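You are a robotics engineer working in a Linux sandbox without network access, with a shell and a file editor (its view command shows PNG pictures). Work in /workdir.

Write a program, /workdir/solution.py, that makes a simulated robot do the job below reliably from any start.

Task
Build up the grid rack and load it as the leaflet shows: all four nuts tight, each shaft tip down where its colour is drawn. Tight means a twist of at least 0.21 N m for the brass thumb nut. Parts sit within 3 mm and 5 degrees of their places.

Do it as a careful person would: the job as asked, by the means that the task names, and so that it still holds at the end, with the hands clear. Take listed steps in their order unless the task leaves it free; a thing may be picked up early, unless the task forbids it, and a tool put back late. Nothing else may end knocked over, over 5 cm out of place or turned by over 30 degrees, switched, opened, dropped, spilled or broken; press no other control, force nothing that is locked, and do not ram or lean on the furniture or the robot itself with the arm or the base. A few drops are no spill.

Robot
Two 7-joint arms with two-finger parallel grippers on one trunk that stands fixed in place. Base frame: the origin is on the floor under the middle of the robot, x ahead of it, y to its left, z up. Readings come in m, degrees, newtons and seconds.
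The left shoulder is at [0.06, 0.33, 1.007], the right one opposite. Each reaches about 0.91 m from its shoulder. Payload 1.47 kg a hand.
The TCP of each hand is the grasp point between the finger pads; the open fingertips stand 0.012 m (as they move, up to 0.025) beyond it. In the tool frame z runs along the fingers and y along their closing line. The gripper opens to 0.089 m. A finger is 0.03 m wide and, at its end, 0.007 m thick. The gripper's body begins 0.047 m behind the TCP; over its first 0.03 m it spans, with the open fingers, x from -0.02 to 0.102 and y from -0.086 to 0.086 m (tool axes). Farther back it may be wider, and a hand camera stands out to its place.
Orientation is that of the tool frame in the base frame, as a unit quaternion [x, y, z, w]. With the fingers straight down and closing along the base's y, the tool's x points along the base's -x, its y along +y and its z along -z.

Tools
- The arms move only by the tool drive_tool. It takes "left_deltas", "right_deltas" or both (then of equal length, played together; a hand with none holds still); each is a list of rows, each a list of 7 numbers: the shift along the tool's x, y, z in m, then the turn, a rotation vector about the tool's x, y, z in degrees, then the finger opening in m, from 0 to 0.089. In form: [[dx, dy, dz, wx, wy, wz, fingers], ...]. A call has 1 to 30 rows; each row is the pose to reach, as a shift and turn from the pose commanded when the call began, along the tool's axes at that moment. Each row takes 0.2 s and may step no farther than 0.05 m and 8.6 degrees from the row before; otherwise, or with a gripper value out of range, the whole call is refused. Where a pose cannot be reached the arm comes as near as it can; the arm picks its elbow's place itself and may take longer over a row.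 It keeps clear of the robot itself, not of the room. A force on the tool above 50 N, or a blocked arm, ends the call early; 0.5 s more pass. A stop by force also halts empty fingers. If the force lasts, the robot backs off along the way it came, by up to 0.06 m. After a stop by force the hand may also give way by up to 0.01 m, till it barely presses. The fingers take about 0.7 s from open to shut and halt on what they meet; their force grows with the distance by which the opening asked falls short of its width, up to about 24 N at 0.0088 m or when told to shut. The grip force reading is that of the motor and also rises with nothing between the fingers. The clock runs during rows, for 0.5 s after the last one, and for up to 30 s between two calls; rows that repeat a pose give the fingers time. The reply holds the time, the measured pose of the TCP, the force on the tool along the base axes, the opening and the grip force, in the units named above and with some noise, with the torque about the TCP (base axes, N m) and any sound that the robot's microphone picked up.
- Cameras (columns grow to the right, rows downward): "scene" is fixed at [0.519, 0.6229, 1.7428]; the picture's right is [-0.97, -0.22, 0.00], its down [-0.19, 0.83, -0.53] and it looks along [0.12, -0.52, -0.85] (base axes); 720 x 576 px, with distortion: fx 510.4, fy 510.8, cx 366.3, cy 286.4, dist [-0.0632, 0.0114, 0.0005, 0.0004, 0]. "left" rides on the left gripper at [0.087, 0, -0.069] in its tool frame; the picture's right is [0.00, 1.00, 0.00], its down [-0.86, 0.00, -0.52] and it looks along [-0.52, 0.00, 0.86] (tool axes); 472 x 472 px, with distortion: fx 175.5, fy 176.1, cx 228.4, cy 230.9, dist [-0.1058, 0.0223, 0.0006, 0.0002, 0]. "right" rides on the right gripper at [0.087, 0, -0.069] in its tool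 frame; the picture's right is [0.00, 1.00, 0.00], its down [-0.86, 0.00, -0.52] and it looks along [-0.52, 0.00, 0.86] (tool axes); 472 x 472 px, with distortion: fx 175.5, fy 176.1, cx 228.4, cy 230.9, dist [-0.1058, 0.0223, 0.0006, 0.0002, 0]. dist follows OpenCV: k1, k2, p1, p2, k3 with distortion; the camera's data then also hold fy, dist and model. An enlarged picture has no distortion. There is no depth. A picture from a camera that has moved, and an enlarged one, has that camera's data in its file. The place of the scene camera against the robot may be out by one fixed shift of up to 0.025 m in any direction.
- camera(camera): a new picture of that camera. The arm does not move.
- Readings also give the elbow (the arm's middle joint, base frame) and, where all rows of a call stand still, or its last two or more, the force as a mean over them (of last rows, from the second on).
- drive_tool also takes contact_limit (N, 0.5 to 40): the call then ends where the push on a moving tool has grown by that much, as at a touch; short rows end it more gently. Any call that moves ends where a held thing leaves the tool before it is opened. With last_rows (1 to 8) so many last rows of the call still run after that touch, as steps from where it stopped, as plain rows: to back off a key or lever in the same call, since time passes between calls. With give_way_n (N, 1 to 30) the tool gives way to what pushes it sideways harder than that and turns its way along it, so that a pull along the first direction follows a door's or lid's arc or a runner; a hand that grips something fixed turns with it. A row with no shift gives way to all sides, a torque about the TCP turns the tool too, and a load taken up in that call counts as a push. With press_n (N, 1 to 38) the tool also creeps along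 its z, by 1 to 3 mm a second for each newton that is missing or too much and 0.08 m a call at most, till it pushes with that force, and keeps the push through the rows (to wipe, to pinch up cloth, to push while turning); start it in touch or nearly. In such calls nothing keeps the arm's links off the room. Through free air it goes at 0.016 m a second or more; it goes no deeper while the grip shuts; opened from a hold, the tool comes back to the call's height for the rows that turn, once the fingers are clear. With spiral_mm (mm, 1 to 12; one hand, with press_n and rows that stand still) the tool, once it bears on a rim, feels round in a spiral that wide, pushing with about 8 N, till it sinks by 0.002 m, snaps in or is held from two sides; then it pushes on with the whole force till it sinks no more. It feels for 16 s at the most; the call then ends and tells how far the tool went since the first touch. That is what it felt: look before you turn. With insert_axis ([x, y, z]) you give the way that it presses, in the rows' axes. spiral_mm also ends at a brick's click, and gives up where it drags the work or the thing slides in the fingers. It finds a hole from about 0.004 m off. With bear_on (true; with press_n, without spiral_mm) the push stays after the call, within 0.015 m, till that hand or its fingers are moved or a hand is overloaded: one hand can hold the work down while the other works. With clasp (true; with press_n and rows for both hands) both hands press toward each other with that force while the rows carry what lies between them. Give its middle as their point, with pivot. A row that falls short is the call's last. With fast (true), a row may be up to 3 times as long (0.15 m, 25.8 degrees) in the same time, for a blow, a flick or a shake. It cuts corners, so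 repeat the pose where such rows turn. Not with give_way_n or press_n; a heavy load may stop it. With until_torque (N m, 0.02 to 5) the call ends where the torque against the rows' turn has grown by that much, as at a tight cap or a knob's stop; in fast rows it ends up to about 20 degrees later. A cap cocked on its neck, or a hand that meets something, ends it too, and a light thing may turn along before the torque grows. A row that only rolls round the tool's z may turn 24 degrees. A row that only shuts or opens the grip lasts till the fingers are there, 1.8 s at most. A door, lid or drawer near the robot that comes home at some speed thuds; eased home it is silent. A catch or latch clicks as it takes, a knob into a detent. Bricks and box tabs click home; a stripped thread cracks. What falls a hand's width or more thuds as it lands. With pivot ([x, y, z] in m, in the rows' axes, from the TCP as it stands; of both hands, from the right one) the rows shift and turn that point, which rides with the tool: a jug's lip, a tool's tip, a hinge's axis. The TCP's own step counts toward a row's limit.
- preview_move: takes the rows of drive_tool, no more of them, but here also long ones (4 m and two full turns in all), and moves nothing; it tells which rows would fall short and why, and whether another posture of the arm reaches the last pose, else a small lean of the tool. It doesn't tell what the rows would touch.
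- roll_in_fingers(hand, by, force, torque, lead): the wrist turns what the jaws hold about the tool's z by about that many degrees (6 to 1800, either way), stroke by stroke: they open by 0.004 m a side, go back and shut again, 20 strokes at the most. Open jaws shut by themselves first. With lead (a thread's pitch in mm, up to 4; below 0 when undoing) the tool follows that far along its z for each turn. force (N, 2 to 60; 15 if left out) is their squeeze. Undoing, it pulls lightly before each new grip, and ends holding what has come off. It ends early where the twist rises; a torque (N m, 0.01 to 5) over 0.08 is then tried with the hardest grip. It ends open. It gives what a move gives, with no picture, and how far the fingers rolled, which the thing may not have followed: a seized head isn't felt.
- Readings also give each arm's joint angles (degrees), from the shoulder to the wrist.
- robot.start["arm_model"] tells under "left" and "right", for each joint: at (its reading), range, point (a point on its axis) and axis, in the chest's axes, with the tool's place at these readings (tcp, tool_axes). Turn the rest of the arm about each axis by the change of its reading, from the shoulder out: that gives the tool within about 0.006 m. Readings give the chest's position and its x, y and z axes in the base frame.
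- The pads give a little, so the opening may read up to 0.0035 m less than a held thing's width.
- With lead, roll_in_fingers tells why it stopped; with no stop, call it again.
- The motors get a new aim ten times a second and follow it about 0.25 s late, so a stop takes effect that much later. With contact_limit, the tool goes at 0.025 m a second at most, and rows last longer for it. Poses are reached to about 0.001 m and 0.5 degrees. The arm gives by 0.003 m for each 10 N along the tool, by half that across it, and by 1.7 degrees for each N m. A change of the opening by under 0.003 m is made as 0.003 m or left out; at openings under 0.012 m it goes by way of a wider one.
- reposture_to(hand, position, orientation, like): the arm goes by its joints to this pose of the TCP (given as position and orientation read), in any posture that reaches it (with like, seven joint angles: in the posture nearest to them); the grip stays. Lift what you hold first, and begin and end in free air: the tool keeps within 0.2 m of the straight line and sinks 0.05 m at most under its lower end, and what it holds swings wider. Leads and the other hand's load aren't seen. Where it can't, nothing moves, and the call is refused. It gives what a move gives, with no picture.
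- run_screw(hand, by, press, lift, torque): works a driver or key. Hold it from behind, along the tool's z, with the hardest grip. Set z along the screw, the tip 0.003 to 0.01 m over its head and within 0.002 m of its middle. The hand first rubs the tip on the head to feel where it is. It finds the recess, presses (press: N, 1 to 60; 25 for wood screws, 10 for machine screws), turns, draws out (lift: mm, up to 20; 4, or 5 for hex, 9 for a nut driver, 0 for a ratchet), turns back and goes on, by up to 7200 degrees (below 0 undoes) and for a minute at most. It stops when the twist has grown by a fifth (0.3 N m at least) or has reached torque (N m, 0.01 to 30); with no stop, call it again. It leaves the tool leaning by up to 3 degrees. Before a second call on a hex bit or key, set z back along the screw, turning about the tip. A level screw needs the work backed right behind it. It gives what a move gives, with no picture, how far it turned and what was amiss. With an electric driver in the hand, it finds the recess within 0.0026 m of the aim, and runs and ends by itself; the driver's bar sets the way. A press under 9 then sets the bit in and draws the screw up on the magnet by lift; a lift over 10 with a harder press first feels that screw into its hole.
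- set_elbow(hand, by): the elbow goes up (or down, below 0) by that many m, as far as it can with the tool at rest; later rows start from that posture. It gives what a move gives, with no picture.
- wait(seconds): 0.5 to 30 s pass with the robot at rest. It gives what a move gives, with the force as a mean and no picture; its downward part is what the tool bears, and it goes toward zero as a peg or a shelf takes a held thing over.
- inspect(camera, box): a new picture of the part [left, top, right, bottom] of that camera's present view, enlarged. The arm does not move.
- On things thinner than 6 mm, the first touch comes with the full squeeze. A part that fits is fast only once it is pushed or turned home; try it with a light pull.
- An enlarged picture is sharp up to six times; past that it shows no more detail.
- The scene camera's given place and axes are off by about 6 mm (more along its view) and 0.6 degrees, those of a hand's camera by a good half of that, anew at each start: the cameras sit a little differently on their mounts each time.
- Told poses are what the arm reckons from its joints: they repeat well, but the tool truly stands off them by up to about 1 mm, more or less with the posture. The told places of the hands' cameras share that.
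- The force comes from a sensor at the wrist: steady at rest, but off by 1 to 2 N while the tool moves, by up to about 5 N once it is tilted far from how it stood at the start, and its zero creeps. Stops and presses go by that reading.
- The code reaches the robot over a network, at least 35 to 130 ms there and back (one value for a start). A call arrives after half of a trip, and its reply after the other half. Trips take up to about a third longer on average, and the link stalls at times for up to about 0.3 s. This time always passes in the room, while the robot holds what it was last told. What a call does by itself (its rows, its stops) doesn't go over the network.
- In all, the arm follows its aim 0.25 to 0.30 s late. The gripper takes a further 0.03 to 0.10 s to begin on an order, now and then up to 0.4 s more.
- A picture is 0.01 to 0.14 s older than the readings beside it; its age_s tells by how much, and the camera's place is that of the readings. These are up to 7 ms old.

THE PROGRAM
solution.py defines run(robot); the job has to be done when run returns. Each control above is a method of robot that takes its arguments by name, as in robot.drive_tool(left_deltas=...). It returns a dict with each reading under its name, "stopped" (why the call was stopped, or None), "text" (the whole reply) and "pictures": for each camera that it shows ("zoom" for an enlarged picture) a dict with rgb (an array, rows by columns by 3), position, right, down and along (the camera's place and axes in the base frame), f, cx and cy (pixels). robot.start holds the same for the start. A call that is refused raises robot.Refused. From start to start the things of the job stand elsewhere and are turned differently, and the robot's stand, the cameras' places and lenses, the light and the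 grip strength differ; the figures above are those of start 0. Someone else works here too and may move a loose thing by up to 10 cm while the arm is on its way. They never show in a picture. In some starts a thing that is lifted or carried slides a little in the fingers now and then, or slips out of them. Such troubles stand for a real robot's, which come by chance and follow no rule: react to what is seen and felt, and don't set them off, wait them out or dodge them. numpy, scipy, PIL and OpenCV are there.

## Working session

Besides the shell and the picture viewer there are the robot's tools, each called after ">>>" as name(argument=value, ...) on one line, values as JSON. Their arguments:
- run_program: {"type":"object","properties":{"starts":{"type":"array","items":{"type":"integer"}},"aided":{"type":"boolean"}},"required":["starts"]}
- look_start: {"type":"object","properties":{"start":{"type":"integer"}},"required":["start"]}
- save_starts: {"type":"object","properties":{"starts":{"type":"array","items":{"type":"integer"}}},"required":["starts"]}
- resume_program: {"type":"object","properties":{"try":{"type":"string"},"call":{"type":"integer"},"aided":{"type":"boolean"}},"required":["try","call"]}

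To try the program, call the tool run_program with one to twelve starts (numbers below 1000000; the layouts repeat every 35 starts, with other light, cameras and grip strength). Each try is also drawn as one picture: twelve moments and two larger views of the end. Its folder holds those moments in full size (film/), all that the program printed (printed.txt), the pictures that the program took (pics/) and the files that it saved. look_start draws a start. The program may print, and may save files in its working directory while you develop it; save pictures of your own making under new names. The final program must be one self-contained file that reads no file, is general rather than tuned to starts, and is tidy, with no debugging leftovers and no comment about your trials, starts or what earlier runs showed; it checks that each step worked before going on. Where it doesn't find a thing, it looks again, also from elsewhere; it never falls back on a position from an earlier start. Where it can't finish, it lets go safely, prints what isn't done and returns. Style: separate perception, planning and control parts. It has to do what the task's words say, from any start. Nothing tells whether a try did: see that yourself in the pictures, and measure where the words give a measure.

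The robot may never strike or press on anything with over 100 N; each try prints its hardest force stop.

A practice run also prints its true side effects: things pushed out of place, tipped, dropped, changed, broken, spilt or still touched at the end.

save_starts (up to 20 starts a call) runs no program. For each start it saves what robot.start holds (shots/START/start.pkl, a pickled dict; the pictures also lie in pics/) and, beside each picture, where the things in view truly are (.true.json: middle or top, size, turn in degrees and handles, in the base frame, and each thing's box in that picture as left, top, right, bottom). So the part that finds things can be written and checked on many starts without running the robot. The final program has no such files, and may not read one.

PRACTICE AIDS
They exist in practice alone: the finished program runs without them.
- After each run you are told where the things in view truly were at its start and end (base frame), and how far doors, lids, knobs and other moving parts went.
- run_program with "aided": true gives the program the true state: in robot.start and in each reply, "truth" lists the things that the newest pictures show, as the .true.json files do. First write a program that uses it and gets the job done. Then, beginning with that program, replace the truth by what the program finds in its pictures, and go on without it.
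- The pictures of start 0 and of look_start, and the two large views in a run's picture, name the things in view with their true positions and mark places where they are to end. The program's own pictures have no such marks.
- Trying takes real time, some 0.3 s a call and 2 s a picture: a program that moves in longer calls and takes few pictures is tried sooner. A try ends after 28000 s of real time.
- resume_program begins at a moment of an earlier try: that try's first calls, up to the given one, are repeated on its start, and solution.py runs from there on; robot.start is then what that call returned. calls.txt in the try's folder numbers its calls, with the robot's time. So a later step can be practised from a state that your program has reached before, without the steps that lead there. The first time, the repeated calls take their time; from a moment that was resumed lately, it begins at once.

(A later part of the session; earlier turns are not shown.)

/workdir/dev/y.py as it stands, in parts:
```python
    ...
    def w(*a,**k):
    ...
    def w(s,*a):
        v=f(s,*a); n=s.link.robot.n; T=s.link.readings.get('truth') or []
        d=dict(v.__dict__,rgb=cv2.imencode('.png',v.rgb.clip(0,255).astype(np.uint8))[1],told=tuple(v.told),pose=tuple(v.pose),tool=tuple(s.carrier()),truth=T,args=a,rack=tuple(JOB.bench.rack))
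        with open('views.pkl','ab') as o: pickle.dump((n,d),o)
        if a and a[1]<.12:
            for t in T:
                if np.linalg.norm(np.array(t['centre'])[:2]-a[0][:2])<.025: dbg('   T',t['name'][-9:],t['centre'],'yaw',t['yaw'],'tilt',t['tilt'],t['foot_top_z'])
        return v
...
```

>>> run_program(starts=[35,53,44,54,72,75,76,85,106,113,117,109], aided=true)

```text
start 35: the program ran to its end; ended at 1803 s after 800 calls; force stops 0; side effects: none; picture: runs/029_start35/film.png
truly, at the start (base frame, m): grid plate middle [0.73, 0.41, 0.763], turned -90.0 degrees; tall spacer middle [0.582, 0.487, 0.799], turned -90.0 degrees; tall spacer middle [0.582, 0.422, 0.799], turned -90.0 degrees; tall spacer middle [0.582, 0.357, 0.799], turned -90.0 degrees; tall spacer middle [0.582, 0.292, 0.799], turned -90.0 degrees; red banded shaft middle [0.66, -0.14, 0.78], turned 0.0 degrees; blue banded shaft middle [0.66, -0.198, 0.78], turned 0.0 degrees; blue banded shaft middle [0.66, -0.256, 0.78], turned 0.0 degrees; red banded shaft middle [0.66, -0.314, 0.78], turned 0.0 degrees; blue banded shaft middle [0.66, -0.372, 0.78], turned 0.0 degrees; red banded shaft middle [0.66, -0.43, 0.78], turned 0.0 degrees; brass thumb nut middle [0.561, 0.2, 0.747], turned 134.0 degrees; brass thumb nut middle [0.583, 0.147, 0.747], turned 173.0 degrees; brass thumb nut middle [0.55, -0.004, 0.747], turned -95.0 degrees; brass thumb nut middle [0.819, -0.169, 0.747], turned 11.0 degrees
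truly, at the end (base frame, m): grid plate middle [0.719, 0.081, 0.888], turned -90.0 degrees; tall spacer middle [0.646, 0.2, 0.834], turned -88.0 degrees; tall spacer middle [0.646, -0.039, 0.834], turned -133.0 degrees; tall spacer middle [0.794, -0.038, 0.834], turned -120.0 degrees; red banded shaft middle [0.761, 0.001, 0.848], turned 102.0 degrees; blue banded shaft middle [0.759, 0.08, 0.848], turned 107.0 degrees; blue banded shaft middle [0.76, 0.159, 0.848], turned 153.0 degrees; red banded shaft middle [0.676, 0.003, 0.848], turned 139.0 degrees; blue banded shaft middle [0.678, 0.08, 0.848], turned 146.0 degrees; red banded shaft middle [0.679, 0.16, 0.848], turned 111.0 degrees; brass thumb nut middle [0.555, 0.179, 0.747], turned 125.0 degrees; brass thumb nut middle [0.583, 0.147, 0.747], turned 173.0 degrees; brass thumb nut middle [0.646, -0.039, 0.905], turned -98.0 degrees; brass thumb nut middle [0.794, -0.039, 0.905], turned 35.0 degrees
GAVE UP 295 start nut 2 there is no room to move a nut
GAVE UP 322 start nut 4 there is no room to move a nut
GAVE UP 372 measure the rack by its nuts a nut is not seen on its stud
end 13

start 53: the program ran to its end; ended at 3466 s after 1180 calls; force stops 0; side effects: none; picture: runs/029_start53/film.png
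truly, at the start (base frame, m): grid plate middle [0.73, 0.36, 0.763], turned -90.0 degrees; tall spacer middle [0.582, 0.437, 0.799], turned -90.0 degrees; tall spacer middle [0.582, 0.372, 0.799], turned -90.0 degrees; tall spacer middle [0.582, 0.307, 0.799], turned -90.0 degrees; tall spacer middle [0.582, 0.242, 0.799], turned -90.0 degrees; red banded shaft middle [0.66, -0.19, 0.78], turned 0.0 degrees; blue banded shaft middle [0.66, -0.248, 0.78], turned 0.0 degrees; blue banded shaft middle [0.66, -0.306, 0.78], turned 0.0 degrees; red banded shaft middle [0.66, -0.364, 0.78], turned 0.0 degrees; blue banded shaft middle [0.66, -0.422, 0.78], turned 0.0 degrees; red banded shaft middle [0.66, -0.48, 0.78], turned 0.0 degrees; brass thumb nut middle [0.568, 0.128, 0.747], turned 133.0 degrees; brass thumb nut middle [0.572, 0.07, 0.747], turned 138.0 degrees; brass thumb nut middle [0.83, 0.13, 0.748], turned -48.0 degrees; brass thumb nut middle [0.796, -0.264, 0.747], turned -98.0 degrees
truly, at the end (base frame, m): grid plate middle [0.721, 0.03, 0.888], turned -90.0 degrees; tall spacer middle [0.535, -0.007, 0.751], turned 51.0 degrees; tall spacer middle [0.646, -0.089, 0.834], turned -135.0 degrees; tall spacer middle [0.794, 0.15, 0.834], turned -122.0 degrees; tall spacer middle [0.795, -0.089, 0.834], turned -120.0 degrees; red banded shaft middle [0.761, -0.05, 0.848], turned 113.0 degrees; blue banded shaft middle [0.76, 0.031, 0.848], turned 104.0 degrees; blue banded shaft middle [0.761, 0.11, 0.848], turned 149.0 degrees; red banded shaft middle [0.678, -0.049, 0.848], turned 123.0 degrees; blue banded shaft middle [0.68, 0.031, 0.848], turned 141.0 degrees; red banded shaft middle [0.677, 0.111, 0.848], turned 107.0 degrees; brass thumb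 nut middle [0.794, 0.149, 0.905], turned 134.0 degrees; brass thumb nut middle [0.646, -0.089, 0.905], turned 86.0 degrees; brass thumb nut middle [0.829, 0.122, 0.748], turned -43.0 degrees; brass thumb nut middle [0.794, -0.089, 0.905], turned -80.0 degrees
GAVE UP 121 move the nuts out from behind the rack there is no room to move a nut
GAVE UP 524 fit spacer 4 there is no room to take the spacer
GAVE UP 713 start nut 4 there is no room to move a nut
GAVE UP 827 measure the rack by its nuts a nut is not seen on its stud
end 13

start 44: the program ran to its end; ended at 1715 s after 856 calls; force stops 0; side effects: none; picture: runs/029_start44/film.png
truly, at the start (base frame, m): grid plate middle [0.78, 0.41, 0.763], turned -90.0 degrees; tall spacer middle [0.632, 0.487, 0.799], turned -90.0 degrees; tall spacer middle [0.632, 0.422, 0.799], turned -90.0 degrees; tall spacer middle [0.632, 0.357, 0.799], turned -90.0 degrees; tall spacer middle [0.632, 0.292, 0.799], turned -90.0 degrees; red banded shaft middle [0.71, -0.14, 0.78], turned 0.0 degrees; blue banded shaft middle [0.71, -0.198, 0.78], turned 0.0 degrees; blue banded shaft middle [0.71, -0.256, 0.78], turned 0.0 degrees; red banded shaft middle [0.71, -0.314, 0.78], turned 0.0 degrees; blue banded shaft middle [0.71, -0.372, 0.78], turned 0.0 degrees; red banded shaft middle [0.71, -0.43, 0.78], turned 0.0 degrees; brass thumb nut middle [0.598, 0.213, 0.747], turned 90.0 degrees; brass thumb nut middle [0.756, 0.298, 0.747], turned 113.0 degrees; brass thumb nut middle [0.628, -0.047, 0.747], turned -84.0 degrees; brass thumb nut middle [0.646, 0.101, 0.747], turned -160.0 degrees
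truly, at the end (base frame, m): grid plate middle [0.771, 0.081, 0.888], turned -90.0 degrees; tall spacer middle [0.696, 0.2, 0.834], turned -80.0 degrees; tall spacer middle [0.696, -0.038, 0.834], turned -131.0 degrees; tall spacer middle [0.844, 0.199, 0.834], turned -100.0 degrees; tall spacer middle [0.845, -0.039, 0.834], turned -118.0 degrees; red banded shaft middle [0.815, -0.001, 0.848], turned 103.0 degrees; blue banded shaft middle [0.811, 0.079, 0.848], turned 109.0 degrees; blue banded shaft middle [0.812, 0.159, 0.848], turned 140.0 degrees; red banded shaft middle [0.728, 0.001, 0.848], turned 146.0 degrees; blue banded shaft middle [0.728, 0.08, 0.848], turned 147.0 degrees; red banded shaft middle [0.729, 0.158, 0.848], turned 113.0 degrees; brass thumb nut middle [0.844, 0.199, 0.905], turned 93.0 degrees; brass thumb nut middle [0.696, 0.199, 0.905], turned 111.0 degrees; brass thumb nut middle [0.844, -0.039, 0.905], turned -80.0 degrees; brass thumb nut middle [0.696, -0.039, 0.905], turned 180.0 degrees
end 15

start 54: the program ran to its end; ended at 2464 s after 1128 calls; force stops 0; side effects: none; picture: runs/029_start54/film.png
truly, at the start (base frame, m): grid plate middle [0.73, 0.41, 0.763], turned -90.0 degrees; tall spacer middle [0.582, 0.487, 0.799], turned -90.0 degrees; tall spacer middle [0.582, 0.422, 0.799], turned -90.0 degrees; tall spacer middle [0.582, 0.357, 0.799], turned -90.0 degrees; tall spacer middle [0.582, 0.292, 0.799], turned -90.0 degrees; red banded shaft middle [0.66, -0.14, 0.78], turned 0.0 degrees; blue banded shaft middle [0.66, -0.198, 0.78], turned 0.0 degrees; blue banded shaft middle [0.66, -0.256, 0.78], turned 0.0 degrees; red banded shaft middle [0.66, -0.314, 0.78], turned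 0.0 degrees; blue banded shaft middle [0.66, -0.372, 0.78], turned 0.0 degrees; red banded shaft middle [0.66, -0.43, 0.78], turned 0.0 degrees; brass thumb nut middle [0.863, 0.101, 0.747], turned -137.0 degrees; brass thumb nut middle [0.564, 0.087, 0.747], turned 162.0 degrees; brass thumb nut middle [0.598, 0.011, 0.747], turned -40.0 degrees; brass thumb nut middle [0.883, -0.116, 0.747], turned 48.0 degrees
truly, at the end (base frame, m): grid plate middle [0.72, 0.081, 0.888], turned -90.0 degrees; tall spacer middle [0.646, 0.199, 0.834], turned -88.0 degrees; tall spacer middle [0.646, -0.039, 0.834], turned -131.0 degrees; tall spacer middle [0.794, -0.039, 0.834], turned -126.0 degrees; red banded shaft middle [0.761, 0.002, 0.848], turned 101.0 degrees; blue banded shaft middle [0.761, 0.081, 0.848], turned 109.0 degrees; blue banded shaft middle [0.762, 0.161, 0.848], turned 160.0 degrees; red banded shaft middle [0.679, 0.001, 0.848], turned 99.0 degrees; blue banded shaft middle [0.678, 0.08, 0.848], turned 147.0 degrees; red banded shaft middle [0.68, 0.16, 0.848], turned 112.0 degrees; brass thumb nut middle [0.924, 0.068, 0.747], turned -131.0 degrees; brass thumb nut middle [0.794, 0.199, 0.905], turned -175.0 degrees; brass thumb nut middle [0.646, -0.039, 0.905], turned -25.0 degrees; brass thumb nut middle [0.794, -0.039, 0.905], turned 40.0 degrees
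GAVE UP 57 move the nuts out from behind the rack there is no room to move a nut
GAVE UP 337 start nut 4 there is no room to move a nut
GAVE UP 460 measure the rack by its nuts a nut is not seen on its stud
end 14

start 72: the program ran to its end; ended at 1413 s after 371 calls; force stops 2, the hardest at 59 N; side effects: grid spacer on the floor; picture: runs/029_start72/film.png
truly, at the start (base frame, m): grid plate middle [0.73, 0.41, 0.763], turned -90.0 degrees; tall spacer middle [0.582, 0.487, 0.799], turned -90.0 degrees; tall spacer middle [0.582, 0.422, 0.799], turned -90.0 degrees; tall spacer middle [0.582, 0.357, 0.799], turned -90.0 degrees; tall spacer middle [0.582, 0.292, 0.799], turned -90.0 degrees; red banded shaft middle [0.66, -0.14, 0.78], turned 0.0 degrees; blue banded shaft middle [0.66, -0.198, 0.78], turned 0.0 degrees; blue banded shaft middle [0.66, -0.256, 0.78], turned 0.0 degrees; red banded shaft middle [0.66, -0.314, 0.78], turned 0.0 degrees; blue banded shaft middle [0.66, -0.372, 0.78], turned 0.0 degrees; red banded shaft middle [0.66, -0.43, 0.78], turned 0.0 degrees; brass thumb nut middle [0.58, 0.055, 0.747], turned -98.0 degrees; brass thumb nut middle [0.563, 0.199, 0.747], turned -115.0 degrees; brass thumb nut middle [0.583, 0.25, 0.747], turned -79.0 degrees; brass thumb nut middle [0.572, -0.026, 0.747], turned -33.0 degrees
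truly, at the end (base frame, m): grid plate middle [0.655, 0.075, 0.854], turned -121.0 degrees; tall spacer middle [0.582, 0.487, 0.799], turned -90.0 degrees; tall spacer middle [0.582, 0.422, 0.799], turned -90.0 degrees; tall spacer middle [-0.345, -0.224, 0.012], turned -132.0 degrees; tall spacer middle [0.794, -0.039, 0.834], turned 10.0 degrees; red banded shaft middle [0.66, -0.14, 0.78], turned 0.0 degrees; blue banded shaft middle [0.66, -0.198, 0.78], turned 0.0 degrees; blue banded shaft middle [0.66, -0.256, 0.78], turned 0.0 degrees; red banded shaft middle [0.66, -0.314, 0.78], turned 0.0 degrees; blue banded shaft middle [0.66, -0.372, 0.78], turned 0.0 degrees; red banded shaft middle [0.66, -0.43, 0.78], turned 0.0 degrees; brass thumb nut middle [0.58, 0.055, 0.747], turned -98.0 degrees; brass thumb nut middle [0.562, 0.197, 0.747], turned -111.0 degrees; brass thumb nut middle [0.59, 0.249, 0.747], turned -62.0 degrees; brass thumb nut middle [0.572, -0.026, 0.747], turned -33.0 degrees
GAVE UP 288 fit spacer 2 there is no room to take the spacer
GAVE UP 289 fit spacer 3 there is no room to take the spacer
GAVE UP 289 fit spacer 4 there is no room to take the spacer
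GAVE UP 370 fit the grid plate the grid plate slipped out of the fingers
end 1

start 75: the program ran to its end; ended at 380 s after 172 calls; force stops 0; side effects: none; picture: runs/029_start75/film.png
truly, at the start (base frame, m): grid plate middle [0.73, 0.36, 0.763], turned -90.0 degrees; tall spacer middle [0.582, 0.437, 0.799], turned -90.0 degrees; tall spacer middle [0.582, 0.372, 0.799], turned -90.0 degrees; tall spacer middle [0.582, 0.307, 0.799], turned -90.0 degrees; tall spacer middle [0.582, 0.242, 0.799], turned -90.0 degrees; red banded shaft middle [0.66, -0.19, 0.78], turned 0.0 degrees; blue banded shaft middle [0.66, -0.248, 0.78], turned 0.0 degrees; blue banded shaft middle [0.66, -0.306, 0.78], turned 0.0 degrees; red banded shaft middle [0.66, -0.364, 0.78], turned 0.0 degrees; blue banded shaft middle [0.66, -0.422, 0.78], turned 0.0 degrees; red banded shaft middle [0.66, -0.48, 0.78], turned 0.0 degrees; brass thumb nut middle [0.57, 0.123, 0.747], turned -30.0 degrees; brass thumb nut middle [0.647, 0.235, 0.747], turned -141.0 degrees; brass thumb nut middle [0.581, 0.021, 0.747], turned -88.0 degrees; brass thumb nut middle [0.594, -0.04, 0.747], turned 60.0 degrees
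truly, at the end (base frame, m): grid plate middle [0.71, 0.251, 0.83], turned -92.0 degrees; tall spacer middle [0.646, 0.148, 0.834], turned -84.0 degrees; tall spacer middle [0.647, -0.089, 0.834], turned -136.0 degrees; tall spacer middle [0.794, 0.149, 0.834], turned -103.0 degrees; tall spacer middle [0.794, -0.088, 0.834], turned -122.0 degrees; red banded shaft middle [0.66, -0.19, 0.78], turned 0.0 degrees; blue banded shaft middle [0.66, -0.248, 0.78], turned 0.0 degrees; blue banded shaft middle [0.66, -0.306, 0.78], turned 0.0 degrees; red banded shaft middle [0.66, -0.364, 0.78], turned 0.0 degrees; blue banded shaft middle [0.66, -0.422, 0.78], turned 0.0 degrees; red banded shaft middle [0.66, -0.48, 0.78], turned 0.0 degrees; brass thumb nut middle [0.57, 0.123, 0.747], turned -30.0 degrees; brass thumb nut middle [0.647, 0.235, 0.747], turned -141.0 degrees; brass thumb nut middle [0.581, 0.021, 0.747], turned -88.0 degrees; brass thumb nut middle [0.594, -0.04, 0.747], turned 60.0 degrees
GAVE UP 171 fit the grid plate there is no room to take the grid plate
end 4

start 76: the program ran to its end; ended at 2647 s after 1169 calls; force stops 0; side effects: none; picture: runs/029_start76/film.png
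truly, at the start (base frame, m): grid plate middle [0.73, 0.41, 0.763], turned -90.0 degrees; tall spacer middle [0.582, 0.487, 0.799], turned -90.0 degrees; tall spacer middle [0.582, 0.422, 0.799], turned -90.0 degrees; tall spacer middle [0.582, 0.357, 0.799], turned -90.0 degrees; tall spacer middle [0.582, 0.292, 0.799], turned -90.0 degrees; red banded shaft middle [0.66, -0.14, 0.78], turned 0.0 degrees; blue banded shaft middle [0.66, -0.198, 0.78], turned 0.0 degrees; blue banded shaft middle [0.66, -0.256, 0.78], turned 0.0 degrees; red banded shaft middle [0.66, -0.314, 0.78], turned 0.0 degrees; blue banded shaft middle [0.66, -0.372, 0.78], turned 0.0 degrees; red banded shaft middle [0.66, -0.43, 0.78], turned 0.0 degrees; brass thumb nut middle [0.57, 0.042, 0.747], turned -96.0 degrees; brass thumb nut middle [0.564, -0.018, 0.747], turned -70.0 degrees; brass thumb nut middle [0.571, -0.082, 0.747], turned -118.0 degrees; brass thumb nut middle [0.54, -0.179, 0.747], turned 3.0 degrees
truly, at the end (base frame, m): grid plate middle [0.72, 0.079, 0.889], turned -90.0 degrees; tall spacer middle [0.646, 0.198, 0.834], turned 50.0 degrees; tall spacer middle [0.646, -0.039, 0.834], turned -126.0 degrees; tall spacer middle [0.794, 0.198, 0.834], turned -85.0 degrees; tall spacer middle [0.794, -0.04, 0.834], turned -116.0 degrees; red banded shaft middle [0.76, -0.001, 0.848], turned 98.0 degrees; blue banded shaft middle [0.76, 0.078, 0.848], turned 105.0 degrees; blue banded shaft middle [0.761, 0.158, 0.848], turned -157.0 degrees; red banded shaft middle [0.677, 0.0, 0.848], turned -75.0 degrees; blue banded shaft middle [0.679, 0.11, 0.907], turned 145.0 degrees; red banded shaft middle [0.718, 0.086, 0.909], turned -52.0 degrees; brass thumb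 nut middle [0.568, 0.21, 0.747], turned 59.0 degrees; brass thumb nut middle [0.564, -0.018, 0.747], turned -70.0 degrees; brass thumb nut middle [0.646, -0.039, 0.905], turned -91.0 degrees; brass thumb nut middle [0.794, -0.039, 0.905], turned 22.0 degrees
GAVE UP 439 start nut 2 there is no room to move a nut
GAVE UP 471 start nut 4 there is no room to move a nut
GAVE UP 525 measure the rack by its nuts a nut is not seen on its stud
GAVE UP 991 load shaft 5 the blue shaft is not seen in the hand
GAVE UP 1105 load shaft 6 the red shaft is not seen in the hand
GAVE UP 1168 check the finished rack a blue shaft is no longer seen in its place
end 11

start 85: the program ran to its end; ended at 1557 s after 621 calls; force stops 0; side effects: none; picture: runs/029_start85/film.png
truly, at the start (base frame, m): grid plate middle [0.73, 0.46, 0.763], turned -90.0 degrees; tall spacer middle [0.582, 0.537, 0.799], turned -90.0 degrees; tall spacer middle [0.582, 0.472, 0.799], turned -90.0 degrees; tall spacer middle [0.582, 0.407, 0.799], turned -90.0 degrees; tall spacer middle [0.582, 0.342, 0.799], turned -90.0 degrees; red banded shaft middle [0.66, -0.09, 0.78], turned 0.0 degrees; blue banded shaft middle [0.66, -0.148, 0.78], turned 0.0 degrees; blue banded shaft middle [0.66, -0.206, 0.78], turned 0.0 degrees; red banded shaft middle [0.66, -0.264, 0.78], turned 0.0 degrees; blue banded shaft middle [0.66, -0.322, 0.78], turned 0.0 degrees; red banded shaft middle [0.66, -0.38, 0.78], turned 0.0 degrees; brass thumb nut middle [0.522, 0.314, 0.747], turned 45.0 degrees; brass thumb nut middle [0.576, 0.089, 0.747], turned 106.0 degrees; brass thumb nut middle [0.579, 0.19, 0.747], turned -140.0 degrees; brass thumb nut middle [0.542, -0.031, 0.747], turned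 -140.0 degrees
truly, at the end (base frame, m): grid plate middle [0.721, 0.13, 0.889], turned -90.0 degrees; tall spacer middle [0.646, 0.248, 0.834], turned -55.0 degrees; tall spacer middle [0.646, 0.011, 0.834], turned -138.0 degrees; tall spacer middle [0.794, 0.249, 0.834], turned 34.0 degrees; tall spacer middle [0.794, 0.011, 0.834], turned -113.0 degrees; red banded shaft middle [0.762, 0.053, 0.848], turned 104.0 degrees; blue banded shaft middle [0.949, 0.143, 0.759], turned -4.0 degrees; blue banded shaft middle [0.66, -0.206, 0.78], turned 0.0 degrees; red banded shaft middle [0.744, -0.043, 0.762], turned 75.0 degrees; blue banded shaft middle [0.66, -0.322, 0.78], turned 0.0 degrees; red banded shaft middle [0.66, -0.38, 0.78], turned 0.0 degrees; brass thumb nut middle [0.794, 0.249, 0.905], turned 37.0 degrees; brass thumb nut middle [0.576, 0.089, 0.747], turned 106.0 degrees; brass thumb nut middle [0.646, 0.249, 0.905], turned -96.0 degrees; brass thumb nut middle [0.573, -0.031, 0.747], turned -21.0 degrees
GAVE UP 345 start nut 1 there is no room to move a nut
GAVE UP 376 start nut 3 there is no room to move a nut
GAVE UP 430 measure the rack by its nuts a nut is not seen on its stud
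GAVE UP 561 load shaft 2 there is no room to take the blue shaft
GAVE UP 562 load shaft 3 there is no room to take the blue shaft
GAVE UP 587 load shaft 4 there is no room to take the red shaft
GAVE UP 588 load shaft 5 there is no room to take the blue shaft
GAVE UP 588 load shaft 6 there is no room to take the red shaft
GAVE UP 620 check the finished rack a blue shaft is no longer seen in its place
end 8

start 106: the program ran to its end; ended at 2712 s after 1223 calls; force stops 0; side effects: grid shaft on the floor; picture: runs/029_start106/film.png
truly, at the start (base frame, m): grid plate middle [0.78, 0.31, 0.763], turned -90.0 degrees; tall spacer middle [0.632, 0.387, 0.799], turned -90.0 degrees; tall spacer middle [0.632, 0.322, 0.799], turned -90.0 degrees; tall spacer middle [0.632, 0.257, 0.799], turned -90.0 degrees; tall spacer middle [0.632, 0.192, 0.799], turned -90.0 degrees; red banded shaft middle [0.71, -0.24, 0.78], turned 0.0 degrees; blue banded shaft middle [0.71, -0.298, 0.78], turned 0.0 degrees; blue banded shaft middle [0.71, -0.356, 0.78], turned 0.0 degrees; red banded shaft middle [0.71, -0.414, 0.78], turned 0.0 degrees; blue banded shaft middle [0.71, -0.472, 0.78], turned 0.0 degrees; red banded shaft middle [0.71, -0.53, 0.78], turned 0.0 degrees; brass thumb nut middle [0.59, 0.196, 0.747], turned -74.0 degrees; brass thumb nut middle [0.603, -0.047, 0.747], turned -122.0 degrees; brass thumb nut middle [0.613, -0.162, 0.747], turned -21.0 degrees; brass thumb nut middle [0.888, -0.226, 0.747], turned -29.0 degrees
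truly, at the end (base frame, m): grid plate middle [0.771, -0.02, 0.889], turned -90.0 degrees; tall spacer middle [0.697, 0.099, 0.834], turned -80.0 degrees; tall spacer middle [0.696, -0.139, 0.834], turned -133.0 degrees; tall spacer middle [0.844, 0.099, 0.834], turned -112.0 degrees; tall spacer middle [0.844, -0.14, 0.834], turned -61.0 degrees; red banded shaft middle [0.812, -0.1, 0.848], turned 97.0 degrees; blue banded shaft middle [0.81, -0.02, 0.848], turned 102.0 degrees; blue banded shaft middle [-0.003, 0.369, 0.019], turned -129.0 degrees; red banded shaft middle [0.727, -0.098, 0.848], turned 94.0 degrees; blue banded shaft middle [0.81, 0.061, 0.848], turned 108.0 degrees; red banded shaft middle [0.727, 0.061, 0.848], turned 0.0 degrees; brass thumb nut middle [0.844, 0.099, 0.905], turned -79.0 degrees; brass thumb nut middle [0.696, 0.099, 0.905], turned -116.0 degrees; brass thumb nut middle [0.696, -0.139, 0.905], turned -26.0 degrees; brass thumb nut middle [0.844, -0.139, 0.905], turned -45.0 degrees
GAVE UP 1061 load shaft 5 no blue shaft was found
GAVE UP 1222 check the finished rack a blue shaft is no longer seen in its place
end 14

start 113: the program ran to its end; ended at 5097 s after 2511 calls; force stops 1, the hardest at 59 N; side effects: grid shaft on the floor; picture: runs/029_start113/film.png
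truly, at the start (base frame, m): grid plate middle [0.73, 0.31, 0.763], turned -90.0 degrees; tall spacer middle [0.582, 0.387, 0.799], turned -90.0 degrees; tall spacer middle [0.582, 0.322, 0.799], turned -90.0 degrees; tall spacer middle [0.582, 0.257, 0.799], turned -90.0 degrees; tall spacer middle [0.582, 0.192, 0.799], turned -90.0 degrees; red banded shaft middle [0.66, -0.24, 0.78], turned 0.0 degrees; blue banded shaft middle [0.66, -0.298, 0.78], turned 0.0 degrees; blue banded shaft middle [0.66, -0.356, 0.78], turned 0.0 degrees; red banded shaft middle [0.66, -0.414, 0.78], turned 0.0 degrees; blue banded shaft middle [0.66, -0.472, 0.78], turned 0.0 degrees; red banded shaft middle [0.66, -0.53, 0.78], turned 0.0 degrees; brass thumb nut middle [0.588, -0.117, 0.747], turned 168.0 degrees; brass thumb nut middle [0.561, -0.172, 0.747], turned -60.0 degrees; brass thumb nut middle [0.546, 0.109, 0.747], turned -12.0 degrees; brass thumb nut middle [0.796, -0.249, 0.747], turned -23.0 degrees
truly, at the end (base frame, m): grid plate middle [0.72, -0.019, 0.888], turned -90.0 degrees; tall spacer middle [0.532, 0.135, 0.751], turned 113.0 degrees; tall spacer middle [0.646, -0.139, 0.834], turned -133.0 degrees; tall spacer middle [0.794, 0.099, 0.834], turned -114.0 degrees; tall spacer middle [0.794, -0.139, 0.834], turned -135.0 degrees; red banded shaft middle [0.76, -0.097, 0.848], turned 101.0 degrees; blue banded shaft middle [0.762, -0.021, 0.848], turned -142.0 degrees; blue banded shaft middle [0.76, 0.062, 0.848], turned 103.0 degrees; blue banded shaft middle [0.682, -0.019, 0.848], turned 97.0 degrees; red banded shaft middle [0.681, -0.099, 0.848], turned 18.0 degrees; brass thumb nut middle [0.808, 0.191, 0.747], turned 141.0 degrees;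 brass thumb nut middle [0.534, -0.085, 0.747], turned 22.0 degrees; brass thumb nut middle [0.794, 0.099, 0.905], turned -10.0 degrees; brass thumb nut middle [0.828, -0.247, 0.747], turned -146.0 degrees
GAVE UP 1035 fit spacer 4 there is no room to take the spacer
GAVE UP 1087 start nut 1 there is no room to move a nut
GAVE UP 1107 start nut 3 there is no room to move a nut
GAVE UP 1200 measure the rack by its nuts a nut is not seen on its stud
GAVE UP 2445 load shaft 6 no red shaft was found
GAVE UP 2510 check the finished rack a red shaft is no longer seen in its place
end 11

start 117: the program ran to its end; ended at 1211 s after 394 calls; force stops 2, the hardest at 55 N; side effects: grid spacer on the floor; picture: runs/029_start117/film.png
truly, at the start (base frame, m): grid plate middle [0.73, 0.41, 0.763], turned -90.0 degrees; tall spacer middle [0.582, 0.487, 0.799], turned -90.0 degrees; tall spacer middle [0.582, 0.422, 0.799], turned -90.0 degrees; tall spacer middle [0.582, 0.357, 0.799], turned -90.0 degrees; tall spacer middle [0.582, 0.292, 0.799], turned -90.0 degrees; red banded shaft middle [0.66, -0.14, 0.78], turned 0.0 degrees; blue banded shaft middle [0.66, -0.198, 0.78], turned 0.0 degrees; blue banded shaft middle [0.66, -0.256, 0.78], turned 0.0 degrees; red banded shaft middle [0.66, -0.314, 0.78], turned 0.0 degrees; blue banded shaft middle [0.66, -0.372, 0.78], turned 0.0 degrees; red banded shaft middle [0.66, -0.43, 0.78], turned 0.0 degrees; brass thumb nut middle [0.867, 0.199, 0.747], turned -29.0 degrees; brass thumb nut middle [0.572, 0.096, 0.747], turned -152.0 degrees; brass thumb nut middle [0.546, 0.235, 0.747], turned 61.0 degrees; brass thumb nut middle [0.569, -0.066, 0.747], turned -120.0 degrees
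truly, at the end (base frame, m): grid plate middle [0.694, 0.079, 0.842], turned -103.0 degrees; tall spacer middle [0.582, 0.487, 0.799], turned -90.0 degrees; tall spacer middle [0.794, 0.199, 0.834], turned -101.0 degrees; tall spacer middle [0.794, -0.039, 0.834], turned -120.0 degrees; red banded shaft middle [0.66, -0.14, 0.78], turned 0.0 degrees; blue banded shaft middle [0.66, -0.198, 0.78], turned 0.0 degrees; blue banded shaft middle [0.66, -0.256, 0.78], turned 0.0 degrees; red banded shaft middle [0.66, -0.314, 0.78], turned 0.0 degrees; blue banded shaft middle [0.66, -0.372, 0.78], turned 0.0 degrees; red banded shaft middle [0.66, -0.43, 0.78], turned 0.0 degrees; brass thumb nut middle [0.873, 0.234, 0.754], turned -16.0 degrees; brass thumb nut middle [0.572, 0.096, 0.747], turned -152.0 degrees; brass thumb nut middle [0.548, 0.234, 0.747], turned 65.0 degrees; brass thumb nut middle [0.569, -0.066, 0.747], turned -120.0 degrees
GAVE UP 74 move the nuts out from behind the rack there is no room to take the nut
GAVE UP 240 fit spacer 3 there is no room to take the spacer
GAVE UP 241 fit spacer 4 there is no room to take the spacer
GAVE UP 393 fit the grid plate the fingers missed the grid plate
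end 2

start 109: the program ran to its end; ended at 2180 s after 969 calls; force stops 0; side effects: none; picture: runs/029_start109/film.png
truly, at the start (base frame, m): grid plate middle [0.73, 0.41, 0.763], turned -90.0 degrees; tall spacer middle [0.582, 0.487, 0.799], turned -90.0 degrees; tall spacer middle [0.582, 0.422, 0.799], turned -90.0 degrees; tall spacer middle [0.582, 0.357, 0.799], turned -90.0 degrees; tall spacer middle [0.582, 0.292, 0.799], turned -90.0 degrees; red banded shaft middle [0.66, -0.14, 0.78], turned 0.0 degrees; blue banded shaft middle [0.66, -0.198, 0.78], turned 0.0 degrees; blue banded shaft middle [0.66, -0.256, 0.78], turned 0.0 degrees; red banded shaft middle [0.66, -0.314, 0.78], turned 0.0 degrees; blue banded shaft middle [0.66, -0.372, 0.78], turned 0.0 degrees; red banded shaft middle [0.66, -0.43, 0.78], turned 0.0 degrees; brass thumb nut middle [0.604, -0.081, 0.747], turned 122.0 degrees; brass thumb nut middle [0.554, 0.119, 0.747], turned -82.0 degrees; brass thumb nut middle [0.83, 0.102, 0.748], turned 55.0 degrees; brass thumb nut middle [0.578, -0.024, 0.747], turned -152.0 degrees
truly, at the end (base frame, m): grid plate middle [0.719, 0.079, 0.889], turned -90.0 degrees; tall spacer middle [0.646, 0.199, 0.834], turned -88.0 degrees; tall spacer middle [0.646, -0.039, 0.834], turned -131.0 degrees; tall spacer middle [0.794, 0.198, 0.834], turned -110.0 degrees; tall spacer middle [0.794, -0.039, 0.834], turned -120.0 degrees; red banded shaft middle [0.762, -0.003, 0.848], turned 101.0 degrees; blue banded shaft middle [0.76, 0.077, 0.848], turned 106.0 degrees; blue banded shaft middle [0.762, 0.157, 0.848], turned 144.0 degrees; red banded shaft middle [0.677, 0.001, 0.848], turned 100.0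 degrees; blue banded shaft middle [0.68, 0.078, 0.848], turned -180.0 degrees; red banded shaft middle [0.68, 0.159, 0.848], turned 109.0 degrees; brass thumb nut middle [0.794, -0.039, 0.905], turned 139.0 degrees; brass thumb nut middle [0.794, 0.199, 0.905], turned -69.0 degrees; brass thumb nut middle [0.646, -0.039, 0.905], turned -155.0 degrees
GAVE UP 98 move the nuts out from behind the rack there is no room to take the nut
GAVE UP 338 start nut 4 there is no room to take the nut
GAVE UP 452 measure the rack by its nuts a nut is not seen on its stud
end 14
```

```bash
cd /workdir; cat > dev/ev.py <<'E'
import sys,re
run=sys.argv[1]; lo=int(sys.argv[2]) if len(sys.argv)>2 else 0; hi=int(sys.argv[3]) if len(sys.argv)>3 else 10**6; W=int(sys.argv[4]) if len(sys.argv)>4 else 110
pat=sys.argv[5] if len(sys.argv)>5 else r'!!|\*\*|GAVE|== (drag|rearr|seek|unload|restore)|>> (examine|workable)|passed its limit|slipped'
n=0; last=None
for l in open(f'/workdir/runs/{run}/log.txt'):
    m=re.match(r'#(\d+) ',l)
    if m: n=int(m[1])
    if lo<=n<=hi and re.search(pat,l):
        t=l.strip().replace(', ',',').replace('.0,',',').replace('the ','')[:W]
        if t[:30]!=last: print(n,t)
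        last=t[:30]
E
python3 dev/ev.py 029_start35 240 300; cat /tmp/t11.out | grep -v "found\|done" | paste -sd' ' | sed 's/seed/\nseed/g' | grep "GAVE\|grips.*-" | cut -c1-200
```

```text
261 >> workable  -> [G(right P([816,-170.8,772.2] z[0.5,0,-0.866]) sp14.1 m9.8) [P([816,-170.8,817.2] z[0.5,0,-0.8
279 >> workable  -> [G(left P([551.8,203.4,770.6] z[0.696,-0.123,-0.707]) sp15.0 m11.2) [P([551.8,203.4,815.6] z[0
283 !! pick nut was not where it had been
284 == seek [nut [560.1,201.9,746.9]]
294 >> examine  -> nut[555.1,179.3,753.2] ax[0.075,0.029,-0.997] 4.6s
294 >> workable  -> [None None] 0.0s
294 == rearrange [nut[555.1,179.3,753.2] ax[0.075,0.029,-0.997]]
294 >> workable  -> [None None] 0.0s
294 == drag [nut[555.1,179.3,753.2] ax[0.075,0.029,-0.997]]
294 !! drag there is no room to move a nut
295 >> workable  -> [None None] 0.0s
295 == rearrange [nut[555.1,179.3,753.2] ax[0.075,0.029,-0.997]]
295 >> workable  -> [None None] 0.0s
295 == drag [nut[555.1,179.3,753.2] ax[0.075,0.029,-0.997]]
295 !! drag there is no room to move a nut
295 >> workable  -> [None None] 0.0s
295 == rearrange [nut[555.1,179.3,753.2] ax[0.075,0.029,-0.997]]
295 >> workable  -> [None None] 0.0s
295 == drag [nut[555.1,179.3,753.2] ax[0.075,0.029,-0.997]]
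295 !! drag there is no room to move a nut
295 >> workable  -> [None None] 0.0s
295 == rearrange [nut[555.1,179.3,753.2] ax[0.075,0.029,-0.997]]
295 >> workable  -> [None None] 0.0s
295 == drag [nut[555.1,179.3,753.2] ax[0.075,0.029,-0.997]]
295 !! drag there is no room to move a nut
295 >> workable  -> [None None] 0.0s
295 == rearrange [nut[555.1,179.3,753.2] ax[0.075,0.029,-0.997]]
295 >> workable  -> [None None] 0.0s
295 == drag [nut[555.1,179.3,753.2] ax[0.075,0.029,-0.997]]
295 !! drag there is no room to move a nut
295 >> workable  -> [None None] 0.0s
295 == rearrange [nut[555.1,179.3,753.2] ax[0.075,0.029,-0.997]]
295 >> workable  -> [None None] 0.0s
295 == drag [nut[555.1,179.3,753.2] ax[0.075,0.029,-0.997]]
295 !! drag there is no room to move a nut
295 >> workable  -> [None None] 0.0s
295 == rearrange [nut[555.1,179.3,753.2] ax[0.075,0.029,-0.997]]
295 >> workable  -> [None None] 0.0s
295 == drag [nut[555.1,179.3,753.2] ax[0.075,0.029,-0.997]]
295 !! drag there is no room to move a nut
295 GAVE UP start nut 2 there is no room to move a nut
296 >> workable  -> [G(right P([543.3,-7.3,770.6] z[0.612,0.354,-0.707]) sp15.0 m10.5) [P([543.3,-7.3,815.6] z[0.6
seed 9 [132.  57.] start 5 [0.72 0.03 0.78]    ! free there is no room to move a nut    ! free there is no room to move a nut    ! free there is no room to move a nut    ! free there is no room to mov
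seed 12 [123. -59.] start 8 [ 0.72 -0.02  0.78]    ! free there is no room to move a nut    ! free there is no room to move a nut    ! free there is no room to move a nut    ! free there is no room to
seed 19 [113. -77.] start 8 [ 0.72 -0.02  0.78]    drag right 0.02 [0.01  0.017 0.   ] 0.003    ! free there is no room to move a nut    ! free there is no room to move a nut    ! free there is no roo
seed 20 [ 114. -174.] start 1 [ 0.77 -0.02  0.78]    drag right 0.02 [-0.031 -0.026  0.   ] 0.0192    end [  83. -200.] grips r-rr 
seed 22 [ 124. -179.] start 15 [0.72 0.13 0.78]    end [ 124. -179.] grips r-rr 
seed 24 [141.  44.] start 5 [0.72 0.03 0.78]    ! free there is no room to move a nut    ! free there is no room to move a nut    ! free there is no room to move a nut    ! free there is no room to mo
seed 29 [ 130. -161.] start 1 [ 0.77 -0.02  0.78]    drag right 0.085 [-0.019 -0.108  0.   ] 0.0177    end [ 111. -269.] grips r-rr 
seed 33 [110.  22.] start 9 [0.77 0.08 0.78]    ! free there is no room to move a nut    ! free there is no room to move a nut    ! free there is no room to move a nut    ! free there is no room to mo
seed 43 [ 112. -211.] start 5 [0.72 0.03 0.78]    end [ 112. -211.] grips r-rr 
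seed 45 [ 121. -171.] start 1 [ 0.77 -0.02  0.78]    drag right 0.02 [-0.007 -0.039  0.   ] 0.0192    end [ 114. -210.] grips r-rr
```

```bash
cd /workdir; cat > dev/sm.py <<'E'
import sys,re,collections
for run in sys.argv[1:]:
    n=0; out=[]; 
    for l in open(f'/workdir/runs/{run}/log.txt'):
        m=re.match(r'#(\d+) ',l)
        if m: n=int(m[1])
        t=None
        if l.startswith('#### STEP'): t='|'+''.join(w[:2] for w in l.split()[2:4])+l.split()[-1][:1]*l.split()[-1].isdigit()
        elif l.startswith('!!'): t=re.sub(r'\b(the|a|to|there is|was|had|been|of|in|not|did|it|be)\b','',l.split(' ',2)[2].split('(')[0]); t='!%d:'%n+' '.join(t.split())[:24]
        elif l.startswith('** drop'): t='DROP'
        elif l.startswith('== drag'): t='drag'
        elif 'passed its limit' in l and l[0]=='#': t='FORCE%d'%n
        if t is None: continue
        key=t.split(':')[-1]
        if key in [o.split(':')[-1] for o in out[-2:]] and t[0]!='|': continue
        if t[0]=='|' and out and out[-1][0]=='|': out.pop()
        out.append(t)
    print(run[4:],' '.join(out))
E
python3 dev/sm.py $(cd runs; ls -d 029_*)
```

```text
start106 |fisp1 DROP !55:spacer slipped out finge !71:spacer where !90:fingers missed spacer !131:spacer moved first |fisp2 DROP !164:spacer slipped out finge |fisp3 DROP !219:spacer slipped out finge |fisp4 DROP !261:spacer slipped out finge |fith !315:grid plate slipped out f DROP !328:grid plate slipped out !345:grid plate moved first !351:grid plate slipped out f |losh1 DROP |losh2 !650:shaft's body caught its  |losh3 DROP !723:blue shaft slipped out f |losh5 !889:no blue shaft found |losh6 DROP !1073:red shaft slipped out fi !1097:red shaft keeps sliding  |chth !1173:blue shaft is no longer 
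start109 |moth drag !47:nut where !97:no room take nut |fisp2 DROP !126:spacer slipped out finge |fith DROP !222:grid plate slipped out !241:grid plate moved first |stnu4 !338:no room take nut |losh2 DROP !573:blue shaft slipped out f |losh3 DROP |losh4 !756:red shaft keeps sliding  DROP !776:red shaft slipped out fi |losh5 DROP !841:blue shaft slipped out f |losh6 DROP |chth
start113 |fisp1 !123:spacer go DROP !227:spacer slipped out finge !324:spacer go |fisp2 DROP !627:spacer slipped out finge !719:spacer go |fisp4 DROP !930:spacer slipped out finge !1034:no room take spacer |stnu1 DROP !1077:nut slipped out fingers drag !1086:no room move nut |stnu3 drag !1106:no room move nut |stnu4 !1116:nut slipped out fingers |losh1 !1292:red shaft go |losh2 DROP !1584:blue shaft slipped out f !1614:right hand get where sen !1651:fingers missed blue shaf !1685:blue shaft moved first |losh3 DROP !1823:blue shaft slipped out f |losh4 DROP !1929:red shaft slipped out fi !1950:fingers missed red shaft FORCE1970 !1970:left hand get where sent !1974:red shaft slipped out fi !2111:red shaft go |losh6 !2266:no red shaft found |chth !2454:red shaft is no longer s
start117 |moth drag !49:nut where !73:no room take nut |fisp1 DROP !84:spacer slipped out finge |fisp3 DROP !145:spacer slipped out finge !239:no room take spacer |fith !348:grid plate go FORCE350 !350:left hand get where sent FORCE351 !352:grid plate slipped out f !364:grid plate where !375:fingers missed grid plat
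start35 |fisp1 !86:spacer slide down stud !100:spacer keeps sliding fin |fisp2 !157:spacer is seen hand |stnu2 !283:nut where drag !294:no room move nut |stnu4 drag !322:no room move nut |chth
start44 |fisp3 !123:spacer is seen hand |losh3 !570:blue shaft slipped out f |chth
start53 |moth drag !49:nut where !120:no room move nut drag |fisp2 !182:part slid too far finger !191:spacer slipped out finge |fisp4 !259:spacer is seen hand !307:spacer where !349:fingers missed spacer !523:no room take spacer |stnu2 !632:nut slipped out fingers |stnu4 drag !713:no room move nut |losh1 !839:red shaft slipped out fi |chth
start54 |moth !49:nut where drag !56:no room move nut |fisp1 !92:part slid too far finger |stnu4 drag !336:no room move nut |losh2 !616:blue shaft go |losh3 !767:blue shaft keeps sliding |losh4 !847:fingers missed red shaft |losh5 !1027:blue shaft go |chth
start72 |fisp1 DROP !58:spacer slipped out finge !105:spacer moved first |fisp2 DROP !137:spacer slipped out finge !236:fingers missed spacer !287:no room take spacer |fith !312:grid plate does sit its  FORCE327 !327:left hand get where sent FORCE329 !330:grid plate slipped out f !351:grid plate where !368:left hand get where sent !370:grid plate slipped out f
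start75 |fisp1 DROP !57:spacer slipped out finge |fisp4 DROP |fith !167:grid plate slipped out !171:no room take grid plate
start76 |fisp2 DROP !90:spacer slipped out finge |fisp3 DROP !136:spacer slipped out finge |fisp4 DROP !182:spacer slipped out finge !242:fingers missed spacer |stnu2 !382:nut where DROP !403:nut slipped out fingers !438:nut moved first drag !439:no room move nut |stnu4 drag !470:no room move nut |losh1 DROP |losh3 !733:blue shaft slipped out f |losh4 DROP !844:red shaft slipped out fi |losh5 DROP !949:blue shaft is seen hand |losh6 DROP !1070:red shaft is seen hand |chth !1119:blue shaft is no longer 
start85 |fisp1 DROP !57:spacer slipped out finge |fisp2 DROP !118:spacer is seen hand !176:spacer where !216:spacer moved first |fisp4 DROP !270:spacer slipped out finge |stnu1 DROP !335:nut slipped out fingers drag !344:no room move nut |stnu3 drag !375:no room move nut |losh1 DROP !445:red shaft slipped out fi |losh2 DROP !537:blue shaft slipped out f !560:no room take blue shaft |losh4 DROP !575:red shaft slipped out fi !586:no room take red shaft |losh5 !588:no room take blue shaft |losh6 !588:no room take red shaft |chth !592:blue shaft is no longer 
```

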